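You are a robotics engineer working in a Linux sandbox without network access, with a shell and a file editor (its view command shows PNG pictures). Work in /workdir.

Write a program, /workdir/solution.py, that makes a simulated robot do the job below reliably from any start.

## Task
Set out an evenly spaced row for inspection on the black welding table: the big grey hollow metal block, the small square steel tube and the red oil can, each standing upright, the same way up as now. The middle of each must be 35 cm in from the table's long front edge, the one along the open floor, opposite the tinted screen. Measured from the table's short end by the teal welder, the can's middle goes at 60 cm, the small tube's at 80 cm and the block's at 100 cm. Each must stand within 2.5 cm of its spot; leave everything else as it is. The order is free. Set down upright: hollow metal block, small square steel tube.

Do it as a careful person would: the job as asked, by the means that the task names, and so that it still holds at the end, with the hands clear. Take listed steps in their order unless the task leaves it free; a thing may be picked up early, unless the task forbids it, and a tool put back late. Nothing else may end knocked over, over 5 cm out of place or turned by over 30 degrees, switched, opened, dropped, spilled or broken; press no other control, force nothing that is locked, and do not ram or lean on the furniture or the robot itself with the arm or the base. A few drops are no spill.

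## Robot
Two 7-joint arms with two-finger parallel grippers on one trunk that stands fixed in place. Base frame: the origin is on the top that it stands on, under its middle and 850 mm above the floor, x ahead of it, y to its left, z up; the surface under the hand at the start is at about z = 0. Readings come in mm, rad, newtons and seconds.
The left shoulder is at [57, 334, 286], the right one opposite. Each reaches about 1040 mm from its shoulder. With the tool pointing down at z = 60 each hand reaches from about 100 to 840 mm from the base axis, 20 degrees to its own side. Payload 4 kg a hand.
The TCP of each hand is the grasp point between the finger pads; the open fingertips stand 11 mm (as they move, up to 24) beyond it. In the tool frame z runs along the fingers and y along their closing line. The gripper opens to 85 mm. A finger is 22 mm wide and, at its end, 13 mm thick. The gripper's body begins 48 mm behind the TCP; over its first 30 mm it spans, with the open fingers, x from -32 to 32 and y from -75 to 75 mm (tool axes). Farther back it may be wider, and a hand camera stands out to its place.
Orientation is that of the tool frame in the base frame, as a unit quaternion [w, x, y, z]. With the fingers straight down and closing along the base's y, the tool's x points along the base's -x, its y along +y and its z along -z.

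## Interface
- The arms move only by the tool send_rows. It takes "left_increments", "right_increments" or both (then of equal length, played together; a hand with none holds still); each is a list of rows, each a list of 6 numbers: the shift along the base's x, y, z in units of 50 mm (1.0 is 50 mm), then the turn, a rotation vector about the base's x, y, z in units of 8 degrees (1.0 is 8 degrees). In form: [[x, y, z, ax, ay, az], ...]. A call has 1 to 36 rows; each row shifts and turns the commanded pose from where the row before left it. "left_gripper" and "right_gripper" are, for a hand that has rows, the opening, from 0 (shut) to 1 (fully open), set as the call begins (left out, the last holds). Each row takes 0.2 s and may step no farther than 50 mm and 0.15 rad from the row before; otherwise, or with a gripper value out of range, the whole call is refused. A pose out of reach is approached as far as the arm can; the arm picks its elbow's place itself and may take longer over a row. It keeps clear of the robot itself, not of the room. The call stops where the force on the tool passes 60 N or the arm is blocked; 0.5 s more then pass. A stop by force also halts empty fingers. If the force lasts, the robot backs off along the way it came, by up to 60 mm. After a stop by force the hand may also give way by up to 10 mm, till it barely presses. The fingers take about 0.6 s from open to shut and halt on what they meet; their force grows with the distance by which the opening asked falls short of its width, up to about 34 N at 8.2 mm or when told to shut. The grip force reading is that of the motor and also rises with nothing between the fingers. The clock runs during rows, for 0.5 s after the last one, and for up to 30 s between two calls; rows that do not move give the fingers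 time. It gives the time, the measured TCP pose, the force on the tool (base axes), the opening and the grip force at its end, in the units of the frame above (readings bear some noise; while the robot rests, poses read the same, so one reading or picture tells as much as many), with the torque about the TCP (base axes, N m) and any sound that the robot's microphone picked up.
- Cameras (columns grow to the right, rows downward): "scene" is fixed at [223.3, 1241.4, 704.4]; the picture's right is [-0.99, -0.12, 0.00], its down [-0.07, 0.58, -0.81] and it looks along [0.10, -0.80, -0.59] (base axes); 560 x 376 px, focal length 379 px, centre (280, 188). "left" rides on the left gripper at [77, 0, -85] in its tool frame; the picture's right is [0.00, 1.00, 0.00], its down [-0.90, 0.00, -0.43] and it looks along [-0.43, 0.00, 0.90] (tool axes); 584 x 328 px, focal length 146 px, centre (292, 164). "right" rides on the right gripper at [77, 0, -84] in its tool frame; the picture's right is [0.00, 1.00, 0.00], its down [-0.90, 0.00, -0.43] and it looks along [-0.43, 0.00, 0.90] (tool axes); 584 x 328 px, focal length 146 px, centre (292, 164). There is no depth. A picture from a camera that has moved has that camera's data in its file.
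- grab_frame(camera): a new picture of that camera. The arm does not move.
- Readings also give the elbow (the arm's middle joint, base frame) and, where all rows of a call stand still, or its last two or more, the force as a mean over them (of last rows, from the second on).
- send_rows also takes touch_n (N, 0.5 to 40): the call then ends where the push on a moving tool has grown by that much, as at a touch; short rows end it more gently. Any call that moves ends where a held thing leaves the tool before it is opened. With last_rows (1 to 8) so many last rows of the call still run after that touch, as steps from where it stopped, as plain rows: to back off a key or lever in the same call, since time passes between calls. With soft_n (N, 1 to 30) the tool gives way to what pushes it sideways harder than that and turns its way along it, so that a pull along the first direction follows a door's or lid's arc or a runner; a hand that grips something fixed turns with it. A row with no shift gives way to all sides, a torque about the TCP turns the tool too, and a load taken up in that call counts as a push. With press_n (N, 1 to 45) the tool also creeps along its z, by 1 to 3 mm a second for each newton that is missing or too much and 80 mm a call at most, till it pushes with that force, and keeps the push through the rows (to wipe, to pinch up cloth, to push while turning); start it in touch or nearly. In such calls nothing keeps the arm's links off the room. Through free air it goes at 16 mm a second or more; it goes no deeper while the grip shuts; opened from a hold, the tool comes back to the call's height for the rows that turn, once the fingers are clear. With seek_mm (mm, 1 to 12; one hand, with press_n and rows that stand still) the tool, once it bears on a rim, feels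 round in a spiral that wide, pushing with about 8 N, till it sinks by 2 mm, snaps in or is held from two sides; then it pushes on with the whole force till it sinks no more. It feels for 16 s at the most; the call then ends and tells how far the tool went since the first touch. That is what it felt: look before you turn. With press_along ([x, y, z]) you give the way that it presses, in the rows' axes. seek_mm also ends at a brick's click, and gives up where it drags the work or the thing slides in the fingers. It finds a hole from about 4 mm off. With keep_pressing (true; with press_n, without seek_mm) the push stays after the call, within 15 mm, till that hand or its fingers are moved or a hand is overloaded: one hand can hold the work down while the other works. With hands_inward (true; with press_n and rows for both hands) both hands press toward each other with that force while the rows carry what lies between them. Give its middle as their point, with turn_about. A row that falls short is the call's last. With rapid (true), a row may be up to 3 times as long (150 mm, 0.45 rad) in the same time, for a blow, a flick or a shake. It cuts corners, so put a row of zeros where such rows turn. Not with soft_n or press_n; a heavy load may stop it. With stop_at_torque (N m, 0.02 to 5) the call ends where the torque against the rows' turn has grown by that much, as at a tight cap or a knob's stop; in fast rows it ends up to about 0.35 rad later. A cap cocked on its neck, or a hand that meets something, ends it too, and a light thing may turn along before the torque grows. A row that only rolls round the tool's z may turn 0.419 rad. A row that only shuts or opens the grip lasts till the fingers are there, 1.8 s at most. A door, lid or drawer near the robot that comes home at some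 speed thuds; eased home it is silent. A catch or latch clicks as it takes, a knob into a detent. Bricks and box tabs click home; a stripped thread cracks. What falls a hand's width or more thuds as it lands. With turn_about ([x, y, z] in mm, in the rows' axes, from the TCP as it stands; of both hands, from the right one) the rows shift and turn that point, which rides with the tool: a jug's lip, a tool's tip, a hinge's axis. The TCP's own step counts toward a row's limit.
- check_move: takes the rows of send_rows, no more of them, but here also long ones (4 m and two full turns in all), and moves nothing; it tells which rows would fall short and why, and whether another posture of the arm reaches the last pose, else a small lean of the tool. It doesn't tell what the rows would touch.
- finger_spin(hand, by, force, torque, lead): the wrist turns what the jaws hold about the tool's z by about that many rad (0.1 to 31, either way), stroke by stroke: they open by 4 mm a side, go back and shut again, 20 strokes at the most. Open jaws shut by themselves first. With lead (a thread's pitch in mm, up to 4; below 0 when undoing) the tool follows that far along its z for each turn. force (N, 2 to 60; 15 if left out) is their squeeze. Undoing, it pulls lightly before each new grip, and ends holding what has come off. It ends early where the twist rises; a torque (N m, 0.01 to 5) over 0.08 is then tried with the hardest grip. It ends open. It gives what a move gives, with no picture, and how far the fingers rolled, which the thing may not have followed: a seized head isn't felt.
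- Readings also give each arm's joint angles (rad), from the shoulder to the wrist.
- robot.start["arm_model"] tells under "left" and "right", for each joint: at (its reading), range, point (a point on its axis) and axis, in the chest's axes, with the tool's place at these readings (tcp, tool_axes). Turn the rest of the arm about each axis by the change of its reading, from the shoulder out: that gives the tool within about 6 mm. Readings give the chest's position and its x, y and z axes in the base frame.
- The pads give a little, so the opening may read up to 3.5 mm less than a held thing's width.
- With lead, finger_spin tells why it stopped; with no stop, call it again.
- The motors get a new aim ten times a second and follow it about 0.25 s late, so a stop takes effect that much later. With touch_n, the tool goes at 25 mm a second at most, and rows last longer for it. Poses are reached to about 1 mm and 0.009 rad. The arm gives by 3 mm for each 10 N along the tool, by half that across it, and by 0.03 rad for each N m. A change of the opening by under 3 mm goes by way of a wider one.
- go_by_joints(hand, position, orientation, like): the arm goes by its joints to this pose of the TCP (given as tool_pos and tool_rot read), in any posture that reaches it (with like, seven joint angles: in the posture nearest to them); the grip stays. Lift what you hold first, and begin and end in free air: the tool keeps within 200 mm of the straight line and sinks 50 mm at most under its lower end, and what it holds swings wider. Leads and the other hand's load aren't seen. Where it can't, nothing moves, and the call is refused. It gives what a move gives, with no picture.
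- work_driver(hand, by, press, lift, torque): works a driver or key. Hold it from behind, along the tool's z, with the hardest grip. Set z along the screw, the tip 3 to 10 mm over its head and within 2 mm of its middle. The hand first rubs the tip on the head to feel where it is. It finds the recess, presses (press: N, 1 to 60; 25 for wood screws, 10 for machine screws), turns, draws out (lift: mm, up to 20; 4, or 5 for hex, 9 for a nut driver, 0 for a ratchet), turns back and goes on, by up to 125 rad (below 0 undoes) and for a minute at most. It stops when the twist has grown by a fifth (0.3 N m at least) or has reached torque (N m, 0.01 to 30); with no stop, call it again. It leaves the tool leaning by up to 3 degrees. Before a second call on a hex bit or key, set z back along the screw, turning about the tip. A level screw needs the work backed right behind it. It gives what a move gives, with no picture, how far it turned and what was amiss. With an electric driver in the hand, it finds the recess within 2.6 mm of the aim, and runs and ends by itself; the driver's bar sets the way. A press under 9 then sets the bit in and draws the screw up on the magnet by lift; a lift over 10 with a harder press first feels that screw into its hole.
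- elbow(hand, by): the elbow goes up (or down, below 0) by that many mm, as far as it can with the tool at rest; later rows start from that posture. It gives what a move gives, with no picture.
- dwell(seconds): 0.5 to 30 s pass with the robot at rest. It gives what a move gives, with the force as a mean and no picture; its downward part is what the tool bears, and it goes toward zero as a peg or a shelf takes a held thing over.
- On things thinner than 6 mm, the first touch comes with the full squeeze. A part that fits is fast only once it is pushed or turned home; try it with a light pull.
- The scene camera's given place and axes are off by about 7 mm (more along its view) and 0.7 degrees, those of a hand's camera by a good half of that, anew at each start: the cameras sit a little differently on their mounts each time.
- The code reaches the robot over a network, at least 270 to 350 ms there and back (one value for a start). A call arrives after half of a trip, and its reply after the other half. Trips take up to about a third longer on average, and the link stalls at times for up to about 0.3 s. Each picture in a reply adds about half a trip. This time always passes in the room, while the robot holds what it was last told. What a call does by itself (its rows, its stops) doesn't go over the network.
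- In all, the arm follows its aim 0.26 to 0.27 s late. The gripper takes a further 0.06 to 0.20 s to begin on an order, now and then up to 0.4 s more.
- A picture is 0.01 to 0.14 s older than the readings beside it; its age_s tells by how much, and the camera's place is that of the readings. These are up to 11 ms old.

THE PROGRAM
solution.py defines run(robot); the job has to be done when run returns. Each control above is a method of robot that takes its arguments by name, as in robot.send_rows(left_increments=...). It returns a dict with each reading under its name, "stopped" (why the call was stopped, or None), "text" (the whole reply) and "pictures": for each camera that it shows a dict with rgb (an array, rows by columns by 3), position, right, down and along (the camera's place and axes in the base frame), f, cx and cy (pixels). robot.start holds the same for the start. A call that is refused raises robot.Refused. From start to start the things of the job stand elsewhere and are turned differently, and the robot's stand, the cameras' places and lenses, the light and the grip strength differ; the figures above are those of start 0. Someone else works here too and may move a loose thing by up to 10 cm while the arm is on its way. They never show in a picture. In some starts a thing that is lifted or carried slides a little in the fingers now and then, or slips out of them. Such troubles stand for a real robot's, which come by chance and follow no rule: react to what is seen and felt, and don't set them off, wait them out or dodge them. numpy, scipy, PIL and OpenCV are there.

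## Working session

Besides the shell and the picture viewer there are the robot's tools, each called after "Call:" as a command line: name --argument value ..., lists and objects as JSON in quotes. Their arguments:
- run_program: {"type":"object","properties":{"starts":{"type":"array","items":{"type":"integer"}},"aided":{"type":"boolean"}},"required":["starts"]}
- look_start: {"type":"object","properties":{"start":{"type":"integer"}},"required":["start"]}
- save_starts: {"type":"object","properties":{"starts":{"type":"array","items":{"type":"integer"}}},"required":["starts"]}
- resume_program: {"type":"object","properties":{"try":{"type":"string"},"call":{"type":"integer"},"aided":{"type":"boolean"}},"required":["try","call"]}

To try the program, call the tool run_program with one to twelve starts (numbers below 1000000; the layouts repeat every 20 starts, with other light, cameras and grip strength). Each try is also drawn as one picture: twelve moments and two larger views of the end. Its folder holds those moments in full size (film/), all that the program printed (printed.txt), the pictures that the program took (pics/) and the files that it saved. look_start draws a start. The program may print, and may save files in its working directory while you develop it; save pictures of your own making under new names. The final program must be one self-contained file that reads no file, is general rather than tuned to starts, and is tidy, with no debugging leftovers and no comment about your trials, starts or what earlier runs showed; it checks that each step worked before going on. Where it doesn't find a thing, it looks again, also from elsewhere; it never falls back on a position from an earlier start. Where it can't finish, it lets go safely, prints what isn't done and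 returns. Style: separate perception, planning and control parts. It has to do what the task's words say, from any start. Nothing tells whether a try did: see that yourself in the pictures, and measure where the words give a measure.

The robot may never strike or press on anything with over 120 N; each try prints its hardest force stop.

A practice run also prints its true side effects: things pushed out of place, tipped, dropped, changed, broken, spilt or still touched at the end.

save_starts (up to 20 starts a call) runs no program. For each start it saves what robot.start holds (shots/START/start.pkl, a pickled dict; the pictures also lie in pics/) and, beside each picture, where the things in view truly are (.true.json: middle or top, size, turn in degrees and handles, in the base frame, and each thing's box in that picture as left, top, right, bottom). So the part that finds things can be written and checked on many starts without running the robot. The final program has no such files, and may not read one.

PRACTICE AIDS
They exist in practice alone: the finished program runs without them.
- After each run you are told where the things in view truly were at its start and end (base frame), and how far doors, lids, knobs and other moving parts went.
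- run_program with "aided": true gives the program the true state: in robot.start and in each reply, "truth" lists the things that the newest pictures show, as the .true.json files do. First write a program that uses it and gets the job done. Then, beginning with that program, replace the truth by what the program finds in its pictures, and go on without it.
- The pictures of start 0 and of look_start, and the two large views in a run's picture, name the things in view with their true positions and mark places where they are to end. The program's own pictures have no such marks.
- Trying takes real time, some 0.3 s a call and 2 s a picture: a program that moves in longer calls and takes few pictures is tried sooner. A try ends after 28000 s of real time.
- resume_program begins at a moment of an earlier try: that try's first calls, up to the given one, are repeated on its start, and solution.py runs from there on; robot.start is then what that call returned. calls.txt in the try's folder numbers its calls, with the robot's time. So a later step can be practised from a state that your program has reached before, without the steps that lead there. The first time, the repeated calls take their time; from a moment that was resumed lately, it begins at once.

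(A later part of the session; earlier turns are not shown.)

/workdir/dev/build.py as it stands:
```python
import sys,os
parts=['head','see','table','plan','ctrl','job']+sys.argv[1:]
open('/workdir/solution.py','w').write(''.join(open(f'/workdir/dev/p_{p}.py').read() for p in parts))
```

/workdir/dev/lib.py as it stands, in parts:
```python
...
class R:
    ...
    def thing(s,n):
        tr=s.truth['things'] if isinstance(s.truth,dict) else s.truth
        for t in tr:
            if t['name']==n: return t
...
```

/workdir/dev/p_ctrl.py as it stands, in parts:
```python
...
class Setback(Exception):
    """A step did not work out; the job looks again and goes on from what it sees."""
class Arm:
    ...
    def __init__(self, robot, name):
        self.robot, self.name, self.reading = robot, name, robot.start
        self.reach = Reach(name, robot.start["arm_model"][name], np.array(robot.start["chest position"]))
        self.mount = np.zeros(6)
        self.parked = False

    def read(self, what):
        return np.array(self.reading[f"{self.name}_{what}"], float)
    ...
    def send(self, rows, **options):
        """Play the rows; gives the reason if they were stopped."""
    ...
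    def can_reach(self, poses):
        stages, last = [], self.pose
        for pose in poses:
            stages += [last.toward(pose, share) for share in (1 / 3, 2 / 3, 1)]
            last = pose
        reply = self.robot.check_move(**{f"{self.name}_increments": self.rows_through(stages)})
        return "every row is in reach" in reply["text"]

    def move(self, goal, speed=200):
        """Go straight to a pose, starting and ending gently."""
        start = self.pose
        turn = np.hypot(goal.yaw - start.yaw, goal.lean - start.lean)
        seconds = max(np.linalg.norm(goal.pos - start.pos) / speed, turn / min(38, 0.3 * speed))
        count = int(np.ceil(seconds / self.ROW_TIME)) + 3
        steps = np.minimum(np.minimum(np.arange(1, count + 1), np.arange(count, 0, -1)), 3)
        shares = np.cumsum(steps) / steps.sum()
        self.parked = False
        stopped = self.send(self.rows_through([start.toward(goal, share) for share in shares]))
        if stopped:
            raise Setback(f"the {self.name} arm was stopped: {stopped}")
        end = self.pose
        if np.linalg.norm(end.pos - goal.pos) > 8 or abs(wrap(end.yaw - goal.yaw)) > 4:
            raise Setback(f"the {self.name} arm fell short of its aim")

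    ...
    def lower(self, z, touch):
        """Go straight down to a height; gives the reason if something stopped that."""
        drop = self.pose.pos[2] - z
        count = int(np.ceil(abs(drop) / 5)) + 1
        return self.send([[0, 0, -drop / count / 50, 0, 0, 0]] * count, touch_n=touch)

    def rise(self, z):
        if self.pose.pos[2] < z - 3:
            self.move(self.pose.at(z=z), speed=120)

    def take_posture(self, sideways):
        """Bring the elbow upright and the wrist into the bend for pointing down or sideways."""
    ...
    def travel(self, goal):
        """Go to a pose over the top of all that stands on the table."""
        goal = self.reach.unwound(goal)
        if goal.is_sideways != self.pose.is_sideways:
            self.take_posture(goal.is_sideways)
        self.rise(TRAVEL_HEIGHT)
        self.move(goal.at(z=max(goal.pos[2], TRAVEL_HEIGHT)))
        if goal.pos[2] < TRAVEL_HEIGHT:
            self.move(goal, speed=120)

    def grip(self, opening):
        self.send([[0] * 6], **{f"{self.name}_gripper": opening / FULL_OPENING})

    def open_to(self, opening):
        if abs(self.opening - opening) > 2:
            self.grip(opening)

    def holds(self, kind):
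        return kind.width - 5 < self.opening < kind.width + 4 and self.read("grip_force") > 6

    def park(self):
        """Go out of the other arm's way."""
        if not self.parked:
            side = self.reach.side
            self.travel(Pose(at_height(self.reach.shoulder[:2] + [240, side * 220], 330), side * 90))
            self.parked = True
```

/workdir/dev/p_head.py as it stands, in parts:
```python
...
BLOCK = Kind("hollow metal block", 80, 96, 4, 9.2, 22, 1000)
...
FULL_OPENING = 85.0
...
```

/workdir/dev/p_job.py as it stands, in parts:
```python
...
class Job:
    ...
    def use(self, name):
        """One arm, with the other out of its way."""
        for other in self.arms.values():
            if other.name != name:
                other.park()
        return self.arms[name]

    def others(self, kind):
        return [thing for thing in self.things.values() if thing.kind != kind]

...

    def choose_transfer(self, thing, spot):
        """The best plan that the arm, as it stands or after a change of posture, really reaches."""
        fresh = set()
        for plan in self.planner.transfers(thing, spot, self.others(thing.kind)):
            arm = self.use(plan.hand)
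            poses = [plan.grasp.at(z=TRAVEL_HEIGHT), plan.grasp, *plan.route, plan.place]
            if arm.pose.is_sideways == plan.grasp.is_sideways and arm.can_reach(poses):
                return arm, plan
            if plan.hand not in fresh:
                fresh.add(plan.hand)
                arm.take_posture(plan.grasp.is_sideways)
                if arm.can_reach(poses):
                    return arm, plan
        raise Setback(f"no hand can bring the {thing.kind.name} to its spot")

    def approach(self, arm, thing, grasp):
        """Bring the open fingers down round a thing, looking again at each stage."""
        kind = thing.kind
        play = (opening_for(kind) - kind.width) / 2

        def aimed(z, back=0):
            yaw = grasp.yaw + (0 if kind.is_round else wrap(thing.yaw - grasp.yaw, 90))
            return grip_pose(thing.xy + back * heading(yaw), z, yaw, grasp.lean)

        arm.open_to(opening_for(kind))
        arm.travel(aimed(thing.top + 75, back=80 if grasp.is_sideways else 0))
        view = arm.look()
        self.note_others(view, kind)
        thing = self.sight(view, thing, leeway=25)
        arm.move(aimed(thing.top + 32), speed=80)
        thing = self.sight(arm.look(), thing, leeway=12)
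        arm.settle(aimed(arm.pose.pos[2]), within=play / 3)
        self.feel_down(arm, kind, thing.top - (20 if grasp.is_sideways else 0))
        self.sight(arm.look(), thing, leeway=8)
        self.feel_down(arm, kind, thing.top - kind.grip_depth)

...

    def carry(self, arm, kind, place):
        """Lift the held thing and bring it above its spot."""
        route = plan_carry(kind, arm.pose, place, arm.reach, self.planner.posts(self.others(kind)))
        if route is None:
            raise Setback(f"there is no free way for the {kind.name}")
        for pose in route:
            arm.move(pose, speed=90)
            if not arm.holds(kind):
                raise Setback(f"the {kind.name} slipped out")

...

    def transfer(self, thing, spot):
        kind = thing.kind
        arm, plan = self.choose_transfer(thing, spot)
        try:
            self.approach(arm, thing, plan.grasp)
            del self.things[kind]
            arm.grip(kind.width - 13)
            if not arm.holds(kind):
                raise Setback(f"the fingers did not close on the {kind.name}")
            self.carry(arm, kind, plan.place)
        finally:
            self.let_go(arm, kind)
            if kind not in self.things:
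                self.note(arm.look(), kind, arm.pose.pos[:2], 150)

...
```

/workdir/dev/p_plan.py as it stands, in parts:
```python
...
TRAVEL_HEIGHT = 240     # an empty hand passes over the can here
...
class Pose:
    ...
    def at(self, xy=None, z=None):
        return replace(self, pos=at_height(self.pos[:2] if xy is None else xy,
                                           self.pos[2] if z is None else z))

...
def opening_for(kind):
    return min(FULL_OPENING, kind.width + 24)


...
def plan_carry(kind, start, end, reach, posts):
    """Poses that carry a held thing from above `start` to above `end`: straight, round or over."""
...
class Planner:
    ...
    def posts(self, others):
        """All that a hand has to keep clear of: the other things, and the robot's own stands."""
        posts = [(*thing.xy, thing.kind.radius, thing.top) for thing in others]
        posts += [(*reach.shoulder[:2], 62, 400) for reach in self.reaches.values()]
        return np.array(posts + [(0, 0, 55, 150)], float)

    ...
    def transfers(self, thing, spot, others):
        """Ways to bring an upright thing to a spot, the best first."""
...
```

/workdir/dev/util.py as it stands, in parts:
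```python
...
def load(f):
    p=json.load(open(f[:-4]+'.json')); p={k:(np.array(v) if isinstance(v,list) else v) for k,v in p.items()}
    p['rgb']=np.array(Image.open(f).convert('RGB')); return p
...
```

```bash
cd /workdir && python3 - <<'E'
s=open('dev/p_ctrl.py').read()
s=s.replace('''        self.parked = False

    def read(''','''        self.parked = self.cramped = False

    def read(''')
s=s.replace('''            raise Setback(f"the {self.name} arm fell short of its aim")''','''            self.cramped = True
            raise Setback(f"the {self.name} arm fell short of its aim")''')
s=s.replace('''        """Go straight down to a height; gives the reason if something stopped that."""
        drop = self.pose.pos[2] - z
        count = int(np.ceil(abs(drop) / 5)) + 1
        return self.send([[0, 0, -drop / count / 50, 0, 0, 0]] * count, touch_n=touch)
''','''        """Go straight down to a height; gives the reason if something stopped that."""
        drop = self.pose.pos[2] - z
        count = int(np.ceil(abs(drop) / 5)) + 1
        stopped = self.send([[0, 0, -drop / count / 50, 0, 0, 0]] * count, touch_n=touch)
        if not stopped and self.pose.pos[2] > z + 6:
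            self.cramped = True
            raise Setback(f"the {self.name} arm did not get down far enough")
        return stopped
''')
s=s.replace('''        self.parked = False
        try:
            self.reading = self.robot.go_by_joints''','''        self.parked = self.cramped = False
        try:
            self.reading = self.robot.go_by_joints''')
s=s.replace("        if goal.is_sideways != self.pose.is_sideways:","        if self.cramped or goal.is_sideways != self.pose.is_sideways:")
s=s.replace("self.reach.shoulder[:2] + [240, side * 220], 330)","self.reach.shoulder[:2] + [330, side * 270], 330)")
open('dev/p_ctrl.py','w').write(s)

s=open('dev/p_job.py').read()
a=s.index('    def choose_transfer('); b=s.index('    def approach(')
s=s[:a]+'''    def choose_transfer(self, thing, spot):
        """The best plan that its arm really reaches, starting from a relaxed posture."""
        ready = None
        for plan in self.planner.transfers(thing, spot, self.others(thing.kind)):
            arm = self.use(plan.hand)
            if arm is not ready:
                arm.take_posture(plan.grasp.is_sideways)
                ready = arm
            if arm.can_reach([plan.grasp.at(z=TRAVEL_HEIGHT), plan.grasp, *plan.route, plan.place]):
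                return arm, plan
        raise Setback(f"no hand can bring the {thing.kind.name} to its spot")

'''+s[b:]
a=s.index('    def carry('); b=s.index('    def transfer(')
s=s[:a]+'''    def check_hold(self, arm, kind):
        if not arm.holds(kind):
            raise Setback(f"the {kind.name} slipped out")

    def carry(self, arm, kind, pose):
        arm.move(pose, speed=90)
        self.check_hold(arm, kind)

    def set_down(self, arm, kind):
        """Lower a held thing until it stands; it may hang lower than it was gripped."""
        lowest = max(kind.height - kind.grip_depth - 12, 26)
        for _ in range(4):
            before = arm.pose.pos[2]
            stopped = arm.lower(lowest, touch=4)
            self.check_hold(arm, kind)
            if not stopped or before - arm.pose.pos[2] < 2.5:
                return

    def deliver(self, arm, kind, place):
        """Lift the held thing and stand it on its spot or, if the arm cannot, where it came from."""
        route = plan_carry(kind, arm.pose, place, arm.reach, self.planner.posts(self.others(kind)))
        if route is None:
            raise Setback(f"there is no free way for the {kind.name}")
        passed = []
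        try:
            for pose in route:
                self.carry(arm, kind, pose)
                passed.append(pose)
            self.set_down(arm, kind)
        except Setback:
            if arm.holds(kind):
                for pose in reversed(passed):
                    self.carry(arm, kind, pose)
                self.set_down(arm, kind)
            raise

    def let_go(self, arm, kind):
        """Open the fingers and take the hand straight up."""
        arm.open_to(opening_for(kind))
        arm.rise(TRAVEL_HEIGHT)
        arm.open_to(FULL_OPENING)

'''+s[b:]
s=s.replace("            self.carry(arm, kind, plan.place)\n        finally","            self.deliver(arm, kind, plan.place)\n        finally")
open('dev/p_job.py','w').write(s)
E
cat > dev/p_exp.py <<'E'

# ---- experiment: drop the block near the plate's edge on its first carry ----
_deliver=Job.deliver
_done=[]
def _d2(self,arm,kind,place):
    if kind is BLOCK and not _done:
        _done.append(1)
        p=arm.pose; k=int(round(abs(self.robot.start['left_tool_pos'][0])*10))%3
        self.carry(arm,kind,p.at(z=p.pos[2]+45))
        self.carry(arm,kind,replace(p,yaw=p.yaw+(0,25,-12)[k]).at(p.pos[:2]+[(-86,-100,-110)[k],-20],p.pos[2]+42))
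        arm.grip(85); raise Setback('EXPERIMENT drop %d'%k)
    return _deliver(self,arm,kind,place)
Job.deliver=_d2
TRIES_PER_THING=3
E
python3 dev/build.py exp debug; python3 -c "
import pickle
for s in range(20): print(s,int(round(abs(pickle.load(open(f'shots/{s}/start.pkl','rb'))['left_tool_pos'][0])*10))%3,end=' | ')"
```

```text
0 2 | 1 0 | 2 1 | 3 1 | 4 1 | 5 1 | 6 2 | 7 1 | 8 2 | 9 2 | 10 1 | 11 0 | 12 1 | 13 1 | 14 0 | 15 1 | 16 1 | 17 0 | 18 2 | 19 2 | 
```

```bash
cd /workdir && ls . dev runs | head -120 && wc -l dev/p_*.py && cat dev/build.py
```

```text
.:
dev
pics
runs
shots
solution.py
start0

dev:
a.png
brief.py
build.py
good_010_debug.py
hands.png
lib.py
p_ctrl.py
p_debug.py
p_exp.py
p_head.py
p_job.py
p_plan.py
p_see.py
p_table.py
reg.py
res.py
scenes0.png
scenes1.png
show.py
slides.py
summ.py
t_close.py
t_plan.py
t_see.py
util.py

runs:
002_start7
003_start0
004_start0
005_start3
006_start0
006_start3
006_start8
007_start20
008_start21
008_start23
008_start28
008_start32
009_start22
009_start27
009_start29
009_start30
009_start41
009_start52
010_start24
010_start25
010_start26
010_start31
010_start33
010_start34
010_start35
010_start36
010_start37
010_start38
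010_start39
010_start40
  148 dev/p_ctrl.py
   44 dev/p_debug.py
   14 dev/p_exp.py
   74 dev/p_head.py
  251 dev/p_job.py
  236 dev/p_plan.py
  239 dev/p_see.py
  112 dev/p_table.py
 1118 total
import sys,os
parts=['head','see','table','plan','ctrl','job']+sys.argv[1:]
open('/workdir/solution.py','w').write(''.join(open(f'/workdir/dev/p_{p}.py').read() for p in parts))
```

```bash
cd /workdir && cat dev/p_head.py dev/p_see.py
```

```text
"""Set the oil can, the small tube and the hollow block in a row on the welding table.

Units are mm, degrees, newtons and seconds, in the robot's base frame.
The parts: description of the job, perception, planning, control, and the job's steps.
"""
import itertools
from copy import copy
from dataclasses import dataclass, replace

import cv2
import numpy as np
from scipy.ndimage import map_coordinates
from scipy.optimize import least_squares, minimize
from scipy.spatial.transform import Rotation


# ======================================================================================
# The job
# ======================================================================================

@dataclass(frozen=True)
class Kind:
    """One of the things to be set out."""
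    name: str
    width: float        # side of its square, or its diameter
    height: float
    wall: float         # 0 for the closed, round can
    weight: float
    grip_depth: float   # of the TCP below its top
    from_end: float     # its spot, measured from the table's short end

    @property
    def is_round(self):
        return self.wall == 0

    @property
    def radius(self):
        """Of the circle round its footprint."""
        return self.width / 2 if self.is_round else self.width / np.sqrt(2)


CAN = Kind("oil can", 66, 176, 0, 2.8, 104, 600)
TUBE = Kind("small square tube", 40, 60, 3, 2.0, 20, 800)
BLOCK = Kind("hollow metal block", 80, 96, 4, 9.2, 22, 1000)
KINDS = (CAN, TUBE, BLOCK)
FROM_FRONT = 350
CAN_CAP_HEIGHT = 46
PLATE = 8               # thickness of the base plate that a thing may stand on
FULL_OPENING = 85.0


@dataclass
class Thing:
    """Where a thing was seen."""
    kind: Kind
    xy: np.ndarray
    top: float
    yaw: float = 0.0
    score: float = 0.0


def heading(angle):
    """Level unit vector at this angle from the x axis."""
    return np.array([np.cos(np.radians(angle)), np.sin(np.radians(angle))])


def wrap(angle, period=360.0):
    return (angle + period / 2) % period - period / 2


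def at_height(xy, z):
    xy = np.asarray(xy, float)
    return np.concatenate([xy, np.broadcast_to(z, xy.shape[:-1])[..., None]], axis=-1)


# ======================================================================================
# Perception
# ======================================================================================

class View:
    """A hand camera's picture, with the places of the camera and of the fingers."""

    def __init__(self, picture, tool_pos, tool_axes, opening):
        rgb = picture["rgb"].astype(np.float32)
        self.grey = np.sqrt(rgb.mean(axis=2) / 255)
        excess = rgb[..., 0] - rgb[..., 1:].max(axis=2)
        self.red = np.clip(excess / (0.3 * rgb[..., 0] + 35), 0, 1)
        self.axes = np.array([picture["right"], picture["down"], picture["along"]], float)
        self.f = picture["f"]
        self.centre = np.array([picture["cx"], picture["cy"]]) - 0.5
        self.tool_pos, self.tool_axes, self.opening = tool_pos, tool_axes, opening
        self.position = np.array(picture["position"], float)

    def corrected(self, mount):
        """The view, with its camera shifted by mount[:3] and turned by mount[3:] (tool axes)."""
        view = copy(self)
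        view.position = self.position + self.tool_axes @ mount[:3]
        view.axes = Rotation.from_rotvec(self.tool_axes @ mount[3:], degrees=True).apply(self.axes)
        return view

    def on_table(self, pixels):
        """The places on the table's top that these pixels show."""
        rays = at_height((pixels - self.centre) / self.f, 1.0) @ self.axes
        return self.position[:2] - rays[:, :2] * self.position[2] / rays[:, 2:]

    def project(self, points):
        local = (points - self.position) @ self.axes.T
        return self.centre + self.f * local[..., :2] / np.maximum(local[..., 2:], 1e-3)

    def moved_to_height(self, thing, top):
        """The thing, slid along the line of sight until its top is at this height."""
        share = (top - self.position[2]) / (thing.top - self.position[2])
        return replace(thing, xy=self.position[:2] + share * (thing.xy - self.position[:2]), top=top)

    def pixel_size(self, point):
        """Length that one pixel covers at this point."""
        return max((point - self.position) @ self.axes[2], 1.0) / self.f

    def shows(self, points):
        """Whether points lie in the picture and are not behind the gripper."""
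        pixels = self.project(points)
        inside = np.all((pixels > 1) & (pixels < np.array(self.grey.shape[::-1]) - 2), axis=-1)
        eye = (self.position - self.tool_pos) @ self.tool_axes
        rays = (points - self.position) @ self.tool_axes
        gap, tip = self.opening / 2, 13 + min(13, 0.35 * (FULL_OPENING - self.opening))
        for plane in (12, 0, -12):
            share = (plane - eye[0]) / np.minimum(rays[..., 0], -1e-6)
            side, depth = np.abs(eye[1] + share * rays[..., 1]), eye[2] + share * rays[..., 2]
            finger = (depth < tip) & (side > gap - 1) & (side < gap + 18 + 0.9 * (tip - depth))
            palm = (depth < -51) & (side < 100)
            inside &= ~((share < 1) & (finger | palm))
        return inside

    def sample(self, image, points):
        pixels = self.project(points)
        return map_coordinates(image, [pixels[..., 1], pixels[..., 0]], order=1, mode="nearest")

    def top_view(self, image, middle, z, reach, step):
        """The image laid onto a level plane: its cells' places, values and visibility."""
        ticks = step * np.arange(-int(reach / step), int(reach / step) + 1)
        xy = middle + np.stack(np.meshgrid(ticks, ticks, indexing="ij"), axis=-1)
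        points = at_height(xy, z)
        pixels = np.clip(self.project(points), -10, 10000).astype(np.float32)
        return xy, cv2.remap(image, pixels, None, cv2.INTER_LINEAR), self.shows(points)


def shifted(image, cells, axis):
    return np.roll(image, int(round(cells)), axis)


def turned(image, angle):
    """A square top view, with all in it turned about its middle."""
    middle = (len(image) - 1) / 2
    matrix = cv2.getRotationMatrix2D((middle, middle), angle, 1)
    return cv2.warpAffine(image.astype(np.float32), matrix, image.shape)


def rim_contrast(rim, inside, outside):
    """How much a rim stands out. It must from the bore; glare outside it is tolerated."""
    return np.minimum(rim - inside, rim - outside + 0.5 * (rim - inside))


def rim_candidates(view, kind, middle, reach, top, count=5):
    """Places near `middle` where bright lines form a square of the right size."""
    half = (kind.width - kind.wall) / 2
    pixel = view.pixel_size(at_height(middle, top))
    step = half / np.ceil(half / np.clip(0.7 * pixel, 1.2, 2.5))
    cells, aside = half / step, (kind.wall / 2 + 2.2 * pixel + 1) / step
    run = int(0.8 * cells) | 1
    xy, level, visible = view.top_view(view.grey, middle, top, reach + kind.radius + 15, step)
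    within = np.linalg.norm(xy - middle, axis=-1) < reach
    found = []
    for yaw in np.arange(0, 90, 7.5):
        grey, seen = turned(level, -yaw), turned(visible, -yaw) > 0.9
        parts = []
        for axis in (0, 1):
            across, along = ((3, 1), (run, 1)) if axis == 0 else ((1, 3), (1, run))
            crest = cv2.dilate(grey, np.ones(across, np.uint8))
            for sign in (-1, 1):
                line = rim_contrast(crest, shifted(grey, sign * aside, axis),
                                    shifted(grey, -sign * aside, axis))
                line = np.where(seen, np.clip(line, -0.05, 0.25), 0.03).astype(np.float32)
                line = shifted(cv2.blur(line, along), -sign * cells, axis)
                parts += [shifted(line, end * 0.45 * cells, 1 - axis) for end in (-1, 1)]
        score = turned(np.sort(np.stack(parts, axis=-1))[..., :4].mean(axis=-1), yaw)
        peaks = within & (score > 0.035) & (score == cv2.dilate(score, np.ones((9, 9), np.uint8)))
        found += [Thing(kind, place, top, yaw, value) for place, value in zip(xy[peaks], score[peaks])]
    best = []
    for thing in sorted(found, key=lambda t: -t.score):
        if len(best) < count and all(np.linalg.norm(thing.xy - t.xy) > 8 for t in best):
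            best.append(thing)
    return best


def rim_points(kind, xy, top, yaw):
    """Points along the middle of a rim's four sides, and the outward directions there."""
    half = (kind.width - kind.wall) / 2
    outward = np.array([heading(yaw + 90 * k) for k in range(4)])
    sideways = np.roll(outward, 1, axis=0)
    places = xy + half * (outward[:, None] + np.linspace(-0.75, 0.75, 14)[:, None] * sideways[:, None])
    return at_height(places, top), at_height(np.repeat(outward[:, None], 14, axis=1), 0.0)


def fit_rim(view, guess):
    """Refine a rim's place, height and turn, and score it by its weaker stretches."""
    kind = guess.kind
    pixel = view.pixel_size(at_height(guess.xy, guess.top))
    aside = kind.wall / 2 + 2 * pixel
    start = np.array([*guess.xy, guess.top, guess.yaw])
    if view.shows(rim_points(kind, guess.xy, guess.top, guess.yaw)[0]).mean(axis=1).min() < 0.3:
        return replace(guess, score=0.0)
    sight = (guess.xy - view.position[:2]) / (guess.top - view.position[2])

    def pose(change):
        rise = 2 * change[2]
        return start + [*(change[:2] + rise * sight), rise, change[3] * 60 / kind.width]

    def contrast(change, image):
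        x, y, top, yaw = pose(change)
        points, outward = rim_points(kind, np.array([x, y]), top, yaw)
        bands = np.array([-aside, -kind.wall / 3, 0, kind.wall / 3, aside])[:, None, None, None]
        levels = view.sample(image, points + bands * outward)
        return levels[1:4].mean(axis=0), levels[0], levels[4], points

    def cost(change, image, seen):
        rim, inside, outside, _ = contrast(change, image)
        return -(rim - 0.5 * (inside + outside))[seen].mean()

    change = np.zeros(4)
    blurred = cv2.GaussianBlur(view.grey, (0, 0), max(1.2, 1.3 / pixel))
    for image, spread in ((blurred, 2.0), (view.grey, 0.7)):
        seen = view.shows(contrast(change, image)[3])
        if not seen.any():
            return replace(guess, score=0.0)
        simplex = change + np.vstack([np.zeros(4), spread * np.eye(4)])
        change = minimize(cost, change, (image, seen), "Nelder-Mead",
                          options=dict(initial_simplex=simplex, xatol=0.05, fatol=1e-4)).x
    rim, inside, outside, _ = contrast(change, view.grey)
    x, y, top, yaw = pose(change)
    score = np.quantile(rim_contrast(rim, inside, outside)[seen], 0.15)
    return Thing(kind, np.array([x, y]), top, wrap(yaw, 90), score)


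def cap_outline(view, xy, top):
    """Points on the outline of an upright can's cap, and the outward directions there."""
    radius = CAN.width / 2
    toward = view.position[:2] - xy
    distance = np.linalg.norm(toward)
    facing = np.degrees(np.arctan2(toward[1], toward[0]))
    hidden = np.degrees(np.arccos(min(radius / max(distance, 1e-6), 1)))
    angles = facing + np.linspace(hidden, 360 - hidden, 30)
    heights = np.full(30, top - 1.5)
    flank = top - np.linspace(6, CAN_CAP_HEIGHT - 6, 6)
    angles = np.concatenate([angles, np.repeat(angles[[0, -1]], 6)])
    heights = np.concatenate([heights, flank, flank])
    outward = heading(angles).T
    points = at_height(xy + radius * outward, heights)
    weights = np.concatenate([np.ones(30), np.full(12, np.sin(np.radians(hidden)))])
    return points, at_height(outward, 0.0), weights


def fit_cap(view, guess):
    """Refine the place of the can's red cap, and score its outline."""
    pixel = view.pixel_size(at_height(guess.xy, guess.top))

    def contrast(xy, image, aside):
        points, outward, weights = cap_outline(view, xy, guess.top)
        weights = weights * view.shows(points)
        step = view.sample(image, points - aside * outward) - view.sample(image, points + aside * outward)
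        return (step * weights).sum() / max(weights.sum(), 20)

    xy = guess.xy
    for blur, spread in ((6.0, 8.0), (1.5, 2.0)):
        image = cv2.GaussianBlur(view.red, (0, 0), max(blur / pixel, 0.8))
        simplex = xy + np.vstack([np.zeros(2), spread * np.eye(2)])
        xy = minimize(lambda place: -contrast(place, image, blur + pixel), xy, method="Nelder-Mead",
                      options=dict(initial_simplex=simplex, xatol=0.1, fatol=1e-4)).x
    return replace(guess, xy=xy, score=contrast(xy, view.red, 2 + 1.5 * pixel))


def cap_candidates(view, middle, reach, top):
    """Places near `middle` where a red patch is large enough to be the can's cap."""
    xy, red, seen = view.top_view(view.red, middle, top, reach + CAN.width, 2.0)
    patch = ((red > 0.4) & seen).astype(np.uint8)
    contours = cv2.findContours(patch, cv2.RETR_EXTERNAL, cv2.CHAIN_APPROX_SIMPLE)[0]
    for contour in contours:
        cv2.fillConvexPoly(patch, cv2.convexHull(contour), 1)
    room = 2.0 * cv2.distanceTransform(patch, cv2.DIST_L2, 5)
    peaks = (room == cv2.dilate(room, np.ones((25, 25), np.uint8))) & (room > 0.25 * CAN.width)
    places = xy[peaks][np.argsort(-room[peaks])]
    return [Thing(CAN, place, top) for place in places[:4] if np.linalg.norm(place - middle) < reach]


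def refit(view, guess):
    """The thing as it is found close to a guess, or None."""
    if guess.kind.is_round:
        fit = fit_cap(view, guess)
        return fit if fit.score > 0.45 else None
    fit = fit_rim(view, guess)
    if fit.score < 0.05 or abs(fit.top - guess.top) > 12 + 0.05 * (view.position[2] - guess.top):
        return None
    return view.moved_to_height(fit, np.clip(fit.top, fit.kind.height - 2, fit.kind.height + PLATE + 2))


def find_upright(view, kind, middle, reach, last_seen=None):
    """The upright thing of this kind within `reach` of `middle`, or None."""
    if kind.is_round:
        guesses = cap_candidates(view, middle, reach, kind.height)
    else:
        top = last_seen.top if last_seen else kind.height + PLATE / 2
        guesses = rim_candidates(view, kind, middle, reach, top)
    fits = [refit(view, guess) for guess in (*guesses, last_seen) if guess]
    return max(filter(None, fits), key=lambda fit: fit.score, default=None)
```

```bash
cd /workdir && cat dev/p_table.py dev/p_plan.py
```

```text
HOLE_PITCH = 50.0
FRONT, END = 180.0, -90.0   # rough outward directions of the two table edges that count


def find_holes(view):
    """Pixels at the middles of the table's holes under the camera; they show as bright dots."""
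    step, reach = 2.0, 0.6 * view.position[2]
    xy, level, visible = view.top_view(view.grey, view.position[:2], 0.0, reach + 20, step)
    disc = cv2.getStructuringElement(cv2.MORPH_ELLIPSE, (15, 15))
    dots = cv2.GaussianBlur(np.minimum(cv2.morphologyEx(level, cv2.MORPH_TOPHAT, disc), 0.2), (0, 0), 3)
    peaks = (dots == cv2.dilate(dots, disc)) & (dots > 0.05) & (cv2.erode(visible.astype(np.uint8), disc) > 0)
    peaks &= np.linalg.norm(xy - view.position[:2], axis=-1) < reach
    places = xy[peaks]
    for axis in (0, 1):
        before, after = shifted(dots, 1, axis)[peaks], shifted(dots, -1, axis)[peaks]
        places[:, axis] += step * (after - before) / (4 * dots[peaks] - 2 * (before + after) + 1e-9)
    return view.project(at_height(places, 0.0))


def fit_mounts(looks):
    """How each hand's camera sits off its given place, from (hand, view) looks at the holes.

    The mounts are those that put the holes of all views on one square grid. None if none do.
    """
    hands = sorted({hand for hand, _ in looks})
    holes = [find_holes(view) for _, view in looks]
    likely = np.tile([8, 8, 8, 1, 1, 1], len(hands))

    def mounts(values):
        return dict(zip(hands, values[3:].reshape(-1, 6)))

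    def off_grid(values):
        grid = np.array([heading(values[2]), heading(values[2] + 90)])
        return [wrap(view.corrected(mounts(values)[hand]).on_table(pixels) @ grid.T - values[:2], HOLE_PITCH)
                for (hand, view), pixels in zip(looks, holes)]

    def phase(yaw):
        misses = np.vstack(off_grid(np.concatenate([[0, 0, yaw], 0 * likely])))
        return np.exp(2j * np.pi * misses / HOLE_PITCH).sum(axis=0)

    yaw = max(np.arange(-15, 15.1, 0.5), key=lambda angle: np.abs(phase(angle)).sum())
    values = np.concatenate([np.angle(phase(yaw)) * HOLE_PITCH / (2 * np.pi), [yaw], 0 * likely])
    for scatter in (5.0, 1.5):
        values = least_squares(lambda v: np.append(np.vstack(off_grid(v)), v[3:] / likely), values,
                               loss="cauchy", f_scale=scatter, x_scale="jac").x
    fitting = [hand for (hand, _), misses in zip(looks, off_grid(values))
               if np.sum(np.linalg.norm(misses, axis=1) < 2.5) > max(12, 0.35 * len(misses))]
    sound = all(fitting.count(hand) >= 2 for hand in hands) and np.all(np.abs(values[3:]) < 2.5 * likely)
    return mounts(values) if sound else None


def find_table_edge(view, outward):
    """Points on the straight edge where the dark, perforated top gives way to the floor."""
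    step, reach = 2.5, 520
    middle = view.position[:2]
    _, level, visible = view.top_view(view.grey, middle, 0.0, reach, step)
    disc = cv2.getStructuringElement(cv2.MORPH_ELLIPSE, (17, 17))
    plain = cv2.morphologyEx(level, cv2.MORPH_OPEN, disc)
    holes = cv2.blur((level - plain > 0.15).astype(np.float32), (21, 21))
    best = None
    for angle in outward + np.arange(-15, 15.1, 1.0):
        floor, dots, seen = (turned(image, -angle) for image in (plain, holes, visible))
        seen = (shifted(seen, 8, 0) > 0.9) & (shifted(seen, -8, 0) > 0.9)
        rise = np.minimum(shifted(floor, -2, 0), shifted(floor, -8, 0)) - shifted(floor, 2, 0)
        support = seen & (rise > 0.05) & (shifted(dots, 14, 0) > 0.02 + shifted(dots, -14, 0))
        votes = (support * np.minimum(rise, 0.2)).sum(axis=1)
        row = int(votes.argmax())
        if best is None or votes[row] > best[0]:
            best = votes[row], angle, row, np.flatnonzero(support[row])
    _, angle, row, columns = best
    if len(columns) * step < 120:
        return None
    half = len(level) // 2
    line = middle + step * ((row - half) * heading(angle) + (columns - half)[:, None] * heading(angle + 90))
    offsets = np.arange(-10, 10.1, 0.5)
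    across = line[:, None] + offsets[:, None] * heading(angle)
    profiles = view.sample(view.grey, at_height(across, 0.0)) ** 2
    steepest = (profiles[:, 8:] - profiles[:, :-8]).argmax(axis=1) + 4
    points = across[np.arange(len(line)), steepest]
    is_straight = np.median(np.abs(offsets[steepest] - np.median(offsets[steepest]))) < 2.5
    is_outside_robot = np.median(points @ heading(outward)) > (0 if outward == FRONT else 380)
    return points if is_straight and is_outside_robot else None


@dataclass
class Table:
    """The corner between the front edge and the welder's end, and how the table is turned."""
    corner: np.ndarray
    yaw: float

    def spot(self, from_end, from_front=FROM_FRONT):
        return self.corner + from_front * heading(self.yaw) + from_end * heading(self.yaw + 90)


def fit_table(edges):
    """The table from (outward, points) sightings; None until each edge is confirmed."""
    def misses(values, sightings):
        return [(points - values[:2]) @ heading(outward + values[2]) for outward, points in sightings]

    sightings = list(edges)
    while all(sum(outward == side for outward, _ in sightings) >= 2 for side in (FRONT, END)):
        corner = [np.median([points[:, axis].mean() for outward, points in sightings if outward == side])
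                  for axis, side in enumerate((FRONT, END))]
        values = least_squares(lambda v: np.concatenate(misses(v, sightings)), [*corner, 0.0],
                               loss="soft_l1", f_scale=6).x
        errors = [np.median(np.abs(miss)) for miss in misses(values, sightings)]
        if max(errors) < 12:
            return Table(values[:2], values[2])
        sightings.pop(int(np.argmax(errors)))
    return None


# ======================================================================================
# Planning
# ======================================================================================

SIDES = {"left": 1, "right": -1}
TRAVEL_HEIGHT = 240     # an empty hand passes over the can here
CARRY_GAP = 45          # under a carried thing; clears the fixture pins and the torch's nozzle
STOPOVERS = ((900, 450), (720, 450), (800, 500), (900, 350), (700, 350))   # from end and front


@dataclass
class Pose:
    """A hand that points down. Its camera looks along `yaw`; `lean` tips the fingers that way."""
    pos: np.ndarray
    yaw: float
    lean: float = 0.0

    @property
    def axes(self):
        turn = Rotation.from_euler("ZY", [self.yaw, -self.lean], degrees=True)
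        return turn.as_matrix() * [-1, 1, -1]

    @property
    def is_sideways(self):
        return self.lean < -45

    def at(self, xy=None, z=None):
        return replace(self, pos=at_height(self.pos[:2] if xy is None else xy,
                                           self.pos[2] if z is None else z))

    def toward(self, other, share):
        return Pose(*(a + share * (b - a) for a, b in
                      ((self.pos, other.pos), (self.yaw, other.yaw), (self.lean, other.lean))))


class Reach:
    """What one arm reaches with its elbow up."""

    def __init__(self, name, model, chest):
        points = np.array(model["point"]) + chest
        self.side = SIDES[name]
        self.shoulder = np.append(points[0, :2], points[1, 2])
        self.upper_arm = np.linalg.norm(points[3] - points[1])
        self.forearm = np.linalg.norm(points[5] - points[3])
        self.hand = np.linalg.norm(np.array(model["tcp"]) + chest - points[5])

    def bearing(self, xy):
        offset = xy[:2] - self.shoulder[:2]
        return np.degrees(np.arctan2(offset[1], offset[0]))

    def unwound(self, pose, roll=0.0):
        """The pose, with whole turns added to its yaw so that the last joint is near `roll`."""
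        middle = self.bearing(pose.pos) + self.side * (180 - roll)
        return replace(pose, yaw=middle + wrap(pose.yaw - middle))

    def ease(self, pose):
        """1 for a pose well inside the joints' ranges, 0 or less for one at their limits."""
        axes = pose.axes
        to_wrist = pose.pos - self.hand * axes[:, 2] - self.shoulder
        span = np.linalg.norm(to_wrist)
        stretch = min(span - 262, self.upper_arm + self.forearm - 18 - span) / 45
        if stretch <= 0:
            return stretch
        ahead = to_wrist / span
        up = np.array([0, 0, 1.0]) - ahead[2] * ahead
        along = (self.upper_arm ** 2 - self.forearm ** 2 + span ** 2) / (2 * span)
        elbow = along * ahead + np.sqrt(self.upper_arm ** 2 - along ** 2) * up / np.linalg.norm(up)
        hinge = np.cross(to_wrist - elbow, axes[:, 2]) * (-1 if pose.is_sideways else 1)
        bend = np.degrees(np.arctan2(np.linalg.norm(hinge), (to_wrist - elbow) @ axes[:, 2]))
        roll = angle_between(hinge, -axes[:, 1])
        twist = angle_between(hinge, np.cross([0, 0, 1.0], ahead))
        return min(1.0, stretch, (bend - 12) / 15, (110 - bend) / 20, (160 - roll) / 25,
                   ((140 if pose.is_sideways else 80) - twist) / 30)

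    def staging(self, sideways):
        """A pose in free air, and rough joint angles, to point down or sideways from."""
        bearing = -40 * self.side
        distance, z, lean, bend = (700, 400, -80, -0.6) if sideways else (420, 300, 0, 1.3)
        pose = Pose(at_height(self.shoulder[:2] + distance * heading(bearing), z), bearing + 180, lean)
        return self.unwound(pose), [np.radians(40), 0.35, 0, 1.75, 0, bend, 0]


def angle_between(a, b):
    return np.degrees(np.arctan2(np.linalg.norm(np.cross(a, b)), a @ b))


def opening_for(kind):
    return min(FULL_OPENING, kind.width + 24)


def leans_for(kind):
    """The can's cap comes off when it is squeezed, so the can is taken by its body, from the side."""
    return (-80, -86) if kind.is_round else (0, 10, -10, 20, -20)


def grip_pose(xy, z, yaw, lean):
    """The hand round a thing; from the side it stays a little short, so that its palm is clear."""
    pose = Pose(at_height(xy, z), yaw, lean)
    return pose.at(xy + 4 * heading(yaw)) if pose.is_sideways else pose


def hand_spheres(opening):
    """The hand as spheres in its own axes: x, y, z and radius."""
    gap = opening / 2
    half = [(0, gap + 6, 10, 12), (0, gap + 12, -18, 16), (0, gap + 14, -50, 20),
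            (0, 35, -75, 33), (80, 22, -92, 26)]
    stem = [(0, 0, -110, 42), (0, 0, -160, 48), (0, 0, -210, 50), (0, 0, -260, 55), (0, 0, -310, 62)]
    return np.array(half + [(x, -y, z, radius) for x, y, z, radius in half] + stem, float)


def hand_clearance(pose, opening, posts):
    """Least distance between the hand and upright posts, each given as x, y, radius and top."""
    spheres = hand_spheres(opening)
    centres = pose.pos + spheres[:, :3] @ pose.axes.T
    aside = np.linalg.norm(centres[:, None, :2] - posts[:, :2], axis=-1) - posts[:, 2]
    above = centres[:, 2:] - posts[:, 3]
    return (np.hypot(np.maximum(aside, 0), np.maximum(above, 0)) - spheres[:, 3:]).min()


def load_clearance(kind, xy, foot, posts):
    """Least distance between a thing, with its foot at this height, and the posts."""
    aside = np.linalg.norm(xy - posts[:, :2], axis=-1) - posts[:, 2] - kind.radius
    return np.maximum(aside, foot - posts[:, 3]).min()


def plan_carry(kind, start, end, reach, posts):
    """Poses that carry a held thing from above `start` to above `end`: straight, round or over."""
    hang = kind.height - kind.grip_depth
    line = end.pos[:2] - start.pos[:2]
    normal = np.array([-line[1], line[0]]) / max(np.linalg.norm(line), 1)
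    needed = min(20, 0.9 * min(hand_clearance(p, kind.width, posts) for p in (start, end)),
                 0.9 * min(load_clearance(kind, p.pos[:2], 0, posts) for p in (start, end)))
    detours = [(0, 0.5), *itertools.product((35, -35, 70, -70, 110, -110), (0.5, 0.2, 0.8))]

    def free(pose):
        return (load_clearance(kind, pose.pos[:2], pose.pos[2] - hang, posts) >= needed
                and hand_clearance(pose, kind.width, posts) >= needed and reach.ease(pose) > 0)

    for gap in (CARRY_GAP, 90, 130, 210):
        first, last = start.at(z=start.pos[2] + gap), end.at(z=hang + gap)
        for detour, share in detours:
            via = first.toward(last, share)
            route = [first, via.at(via.pos[:2] + detour * normal), last] if detour else [first, last]
            if all(free(a.toward(b, part)) for a, b in zip(route, route[1:]) for part in np.linspace(0, 1, 15)):
                return route
    return None


@dataclass
class Transfer:
    """How one hand takes a thing, carries it and sets it down."""
    hand: str
    grasp: Pose
    place: Pose
    cost: float
    route: list = None


class Planner:
    """Chooses hands, grips, ways and the order of the work."""

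    def __init__(self, table, reaches):
        self.table, self.reaches = table, reaches

    def posts(self, others):
        """All that a hand has to keep clear of: the other things, and the robot's own stands."""
        posts = [(*thing.xy, thing.kind.radius, thing.top) for thing in others]
        posts += [(*reach.shoulder[:2], 62, 400) for reach in self.reaches.values()]
        return np.array(posts + [(0, 0, 55, 150)], float)

    def grips(self, thing, spot, posts):
        """All pairs of a grasp and a place pose that a hand reaches, without a route yet."""
        kind, square = thing.kind, self.table.yaw
        grasp_yaws = np.arange(0, 360, 15) if kind.is_round else thing.yaw + np.arange(0, 360, 90)

        def rated(reach, xy, z, yaws, lean):
            for yaw in yaws:
                pose = reach.unwound(grip_pose(xy, z, yaw, lean))
                ease = min(reach.ease(pose), reach.ease(pose.at(z=TRAVEL_HEIGHT)))
                room = hand_clearance(pose, opening_for(kind), posts)
                if ease > 0 and room > 2:
                    yield pose, 3 * (1 - ease) + max(0, 45 - room) / 8

        for (name, reach), lean in itertools.product(self.reaches.items(), leans_for(kind)):
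            grasps = rated(reach, thing.xy, thing.top - kind.grip_depth, grasp_yaws, lean)
            places = rated(reach, spot, kind.height - kind.grip_depth, square + np.arange(0, 360, 15), lean)
            for (grasp, grasp_cost), (place, place_cost) in itertools.product(grasps, places):
                askew = 0 if kind.is_round else abs(wrap(place.yaw - square, 90)) / 45
                cost = (grasp_cost + place_cost + askew + abs(lean - leans_for(kind)[0]) / 15
                        + abs(place.yaw - grasp.yaw) / 150 + 0.5 * (name == "right"))
                yield Transfer(name, grasp, place, cost)

    def transfers(self, thing, spot, others):
        """Ways to bring an upright thing to a spot, the best first."""
        kind, posts = thing.kind, self.posts(others)
        if any(np.linalg.norm(spot - other.xy) < kind.radius + other.kind.radius + 20 for other in others):
            return
        plans = sorted(self.grips(thing, spot, posts), key=lambda plan: plan.cost)[:40]
        while plans:
            plan = plans.pop(0)
            if plan.route:
                yield plan
                continue
            plan.route = plan_carry(kind, plan.grasp, plan.place, self.reaches[plan.hand], posts)
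            if plan.route:
                extra_lift = plan.route[-1].pos[2] - plan.place.pos[2] - CARRY_GAP
                plan.cost += 0.3 * (len(plan.route) - 2) + extra_lift / 25
                plans = sorted([plan, *plans], key=lambda plan: plan.cost)

    def cost_of(self, moves, things):
        """What a series of (kind, spot) moves would cost; endless if one of them cannot be made."""
        things, total = dict(things), 0.0
        for kind, spot in moves:
            thing = things.pop(kind)
            plan = next(self.transfers(thing, spot, things.values()), None)
            if plan is None:
                return np.inf
            things[kind] = Thing(kind, spot, kind.height, plan.place.yaw)
            total += plan.cost
        return total

    def next_move(self, waiting, things):
        """The kind that goes next and where to: to its spot, or to a stopover if none can go there."""
        homes = [(kind, self.table.spot(kind.from_end)) for kind in waiting]
        for count in range(len(homes), 0, -1):
            series = {moves: self.cost_of([homes[k] for k in moves], things)
                      for moves in itertools.permutations(range(len(homes)), count)}
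            best = min(series, key=series.get)
            if series[best] < np.inf:
                return homes[best[0]]
        stopovers = [self.table.spot(from_end, from_front) for from_end, from_front in STOPOVERS]
        for (kind, _), stopover, home in itertools.product(homes, stopovers, homes):
            if self.cost_of([(kind, stopover), home], things) < np.inf:
                return kind, stopover
        return None
```

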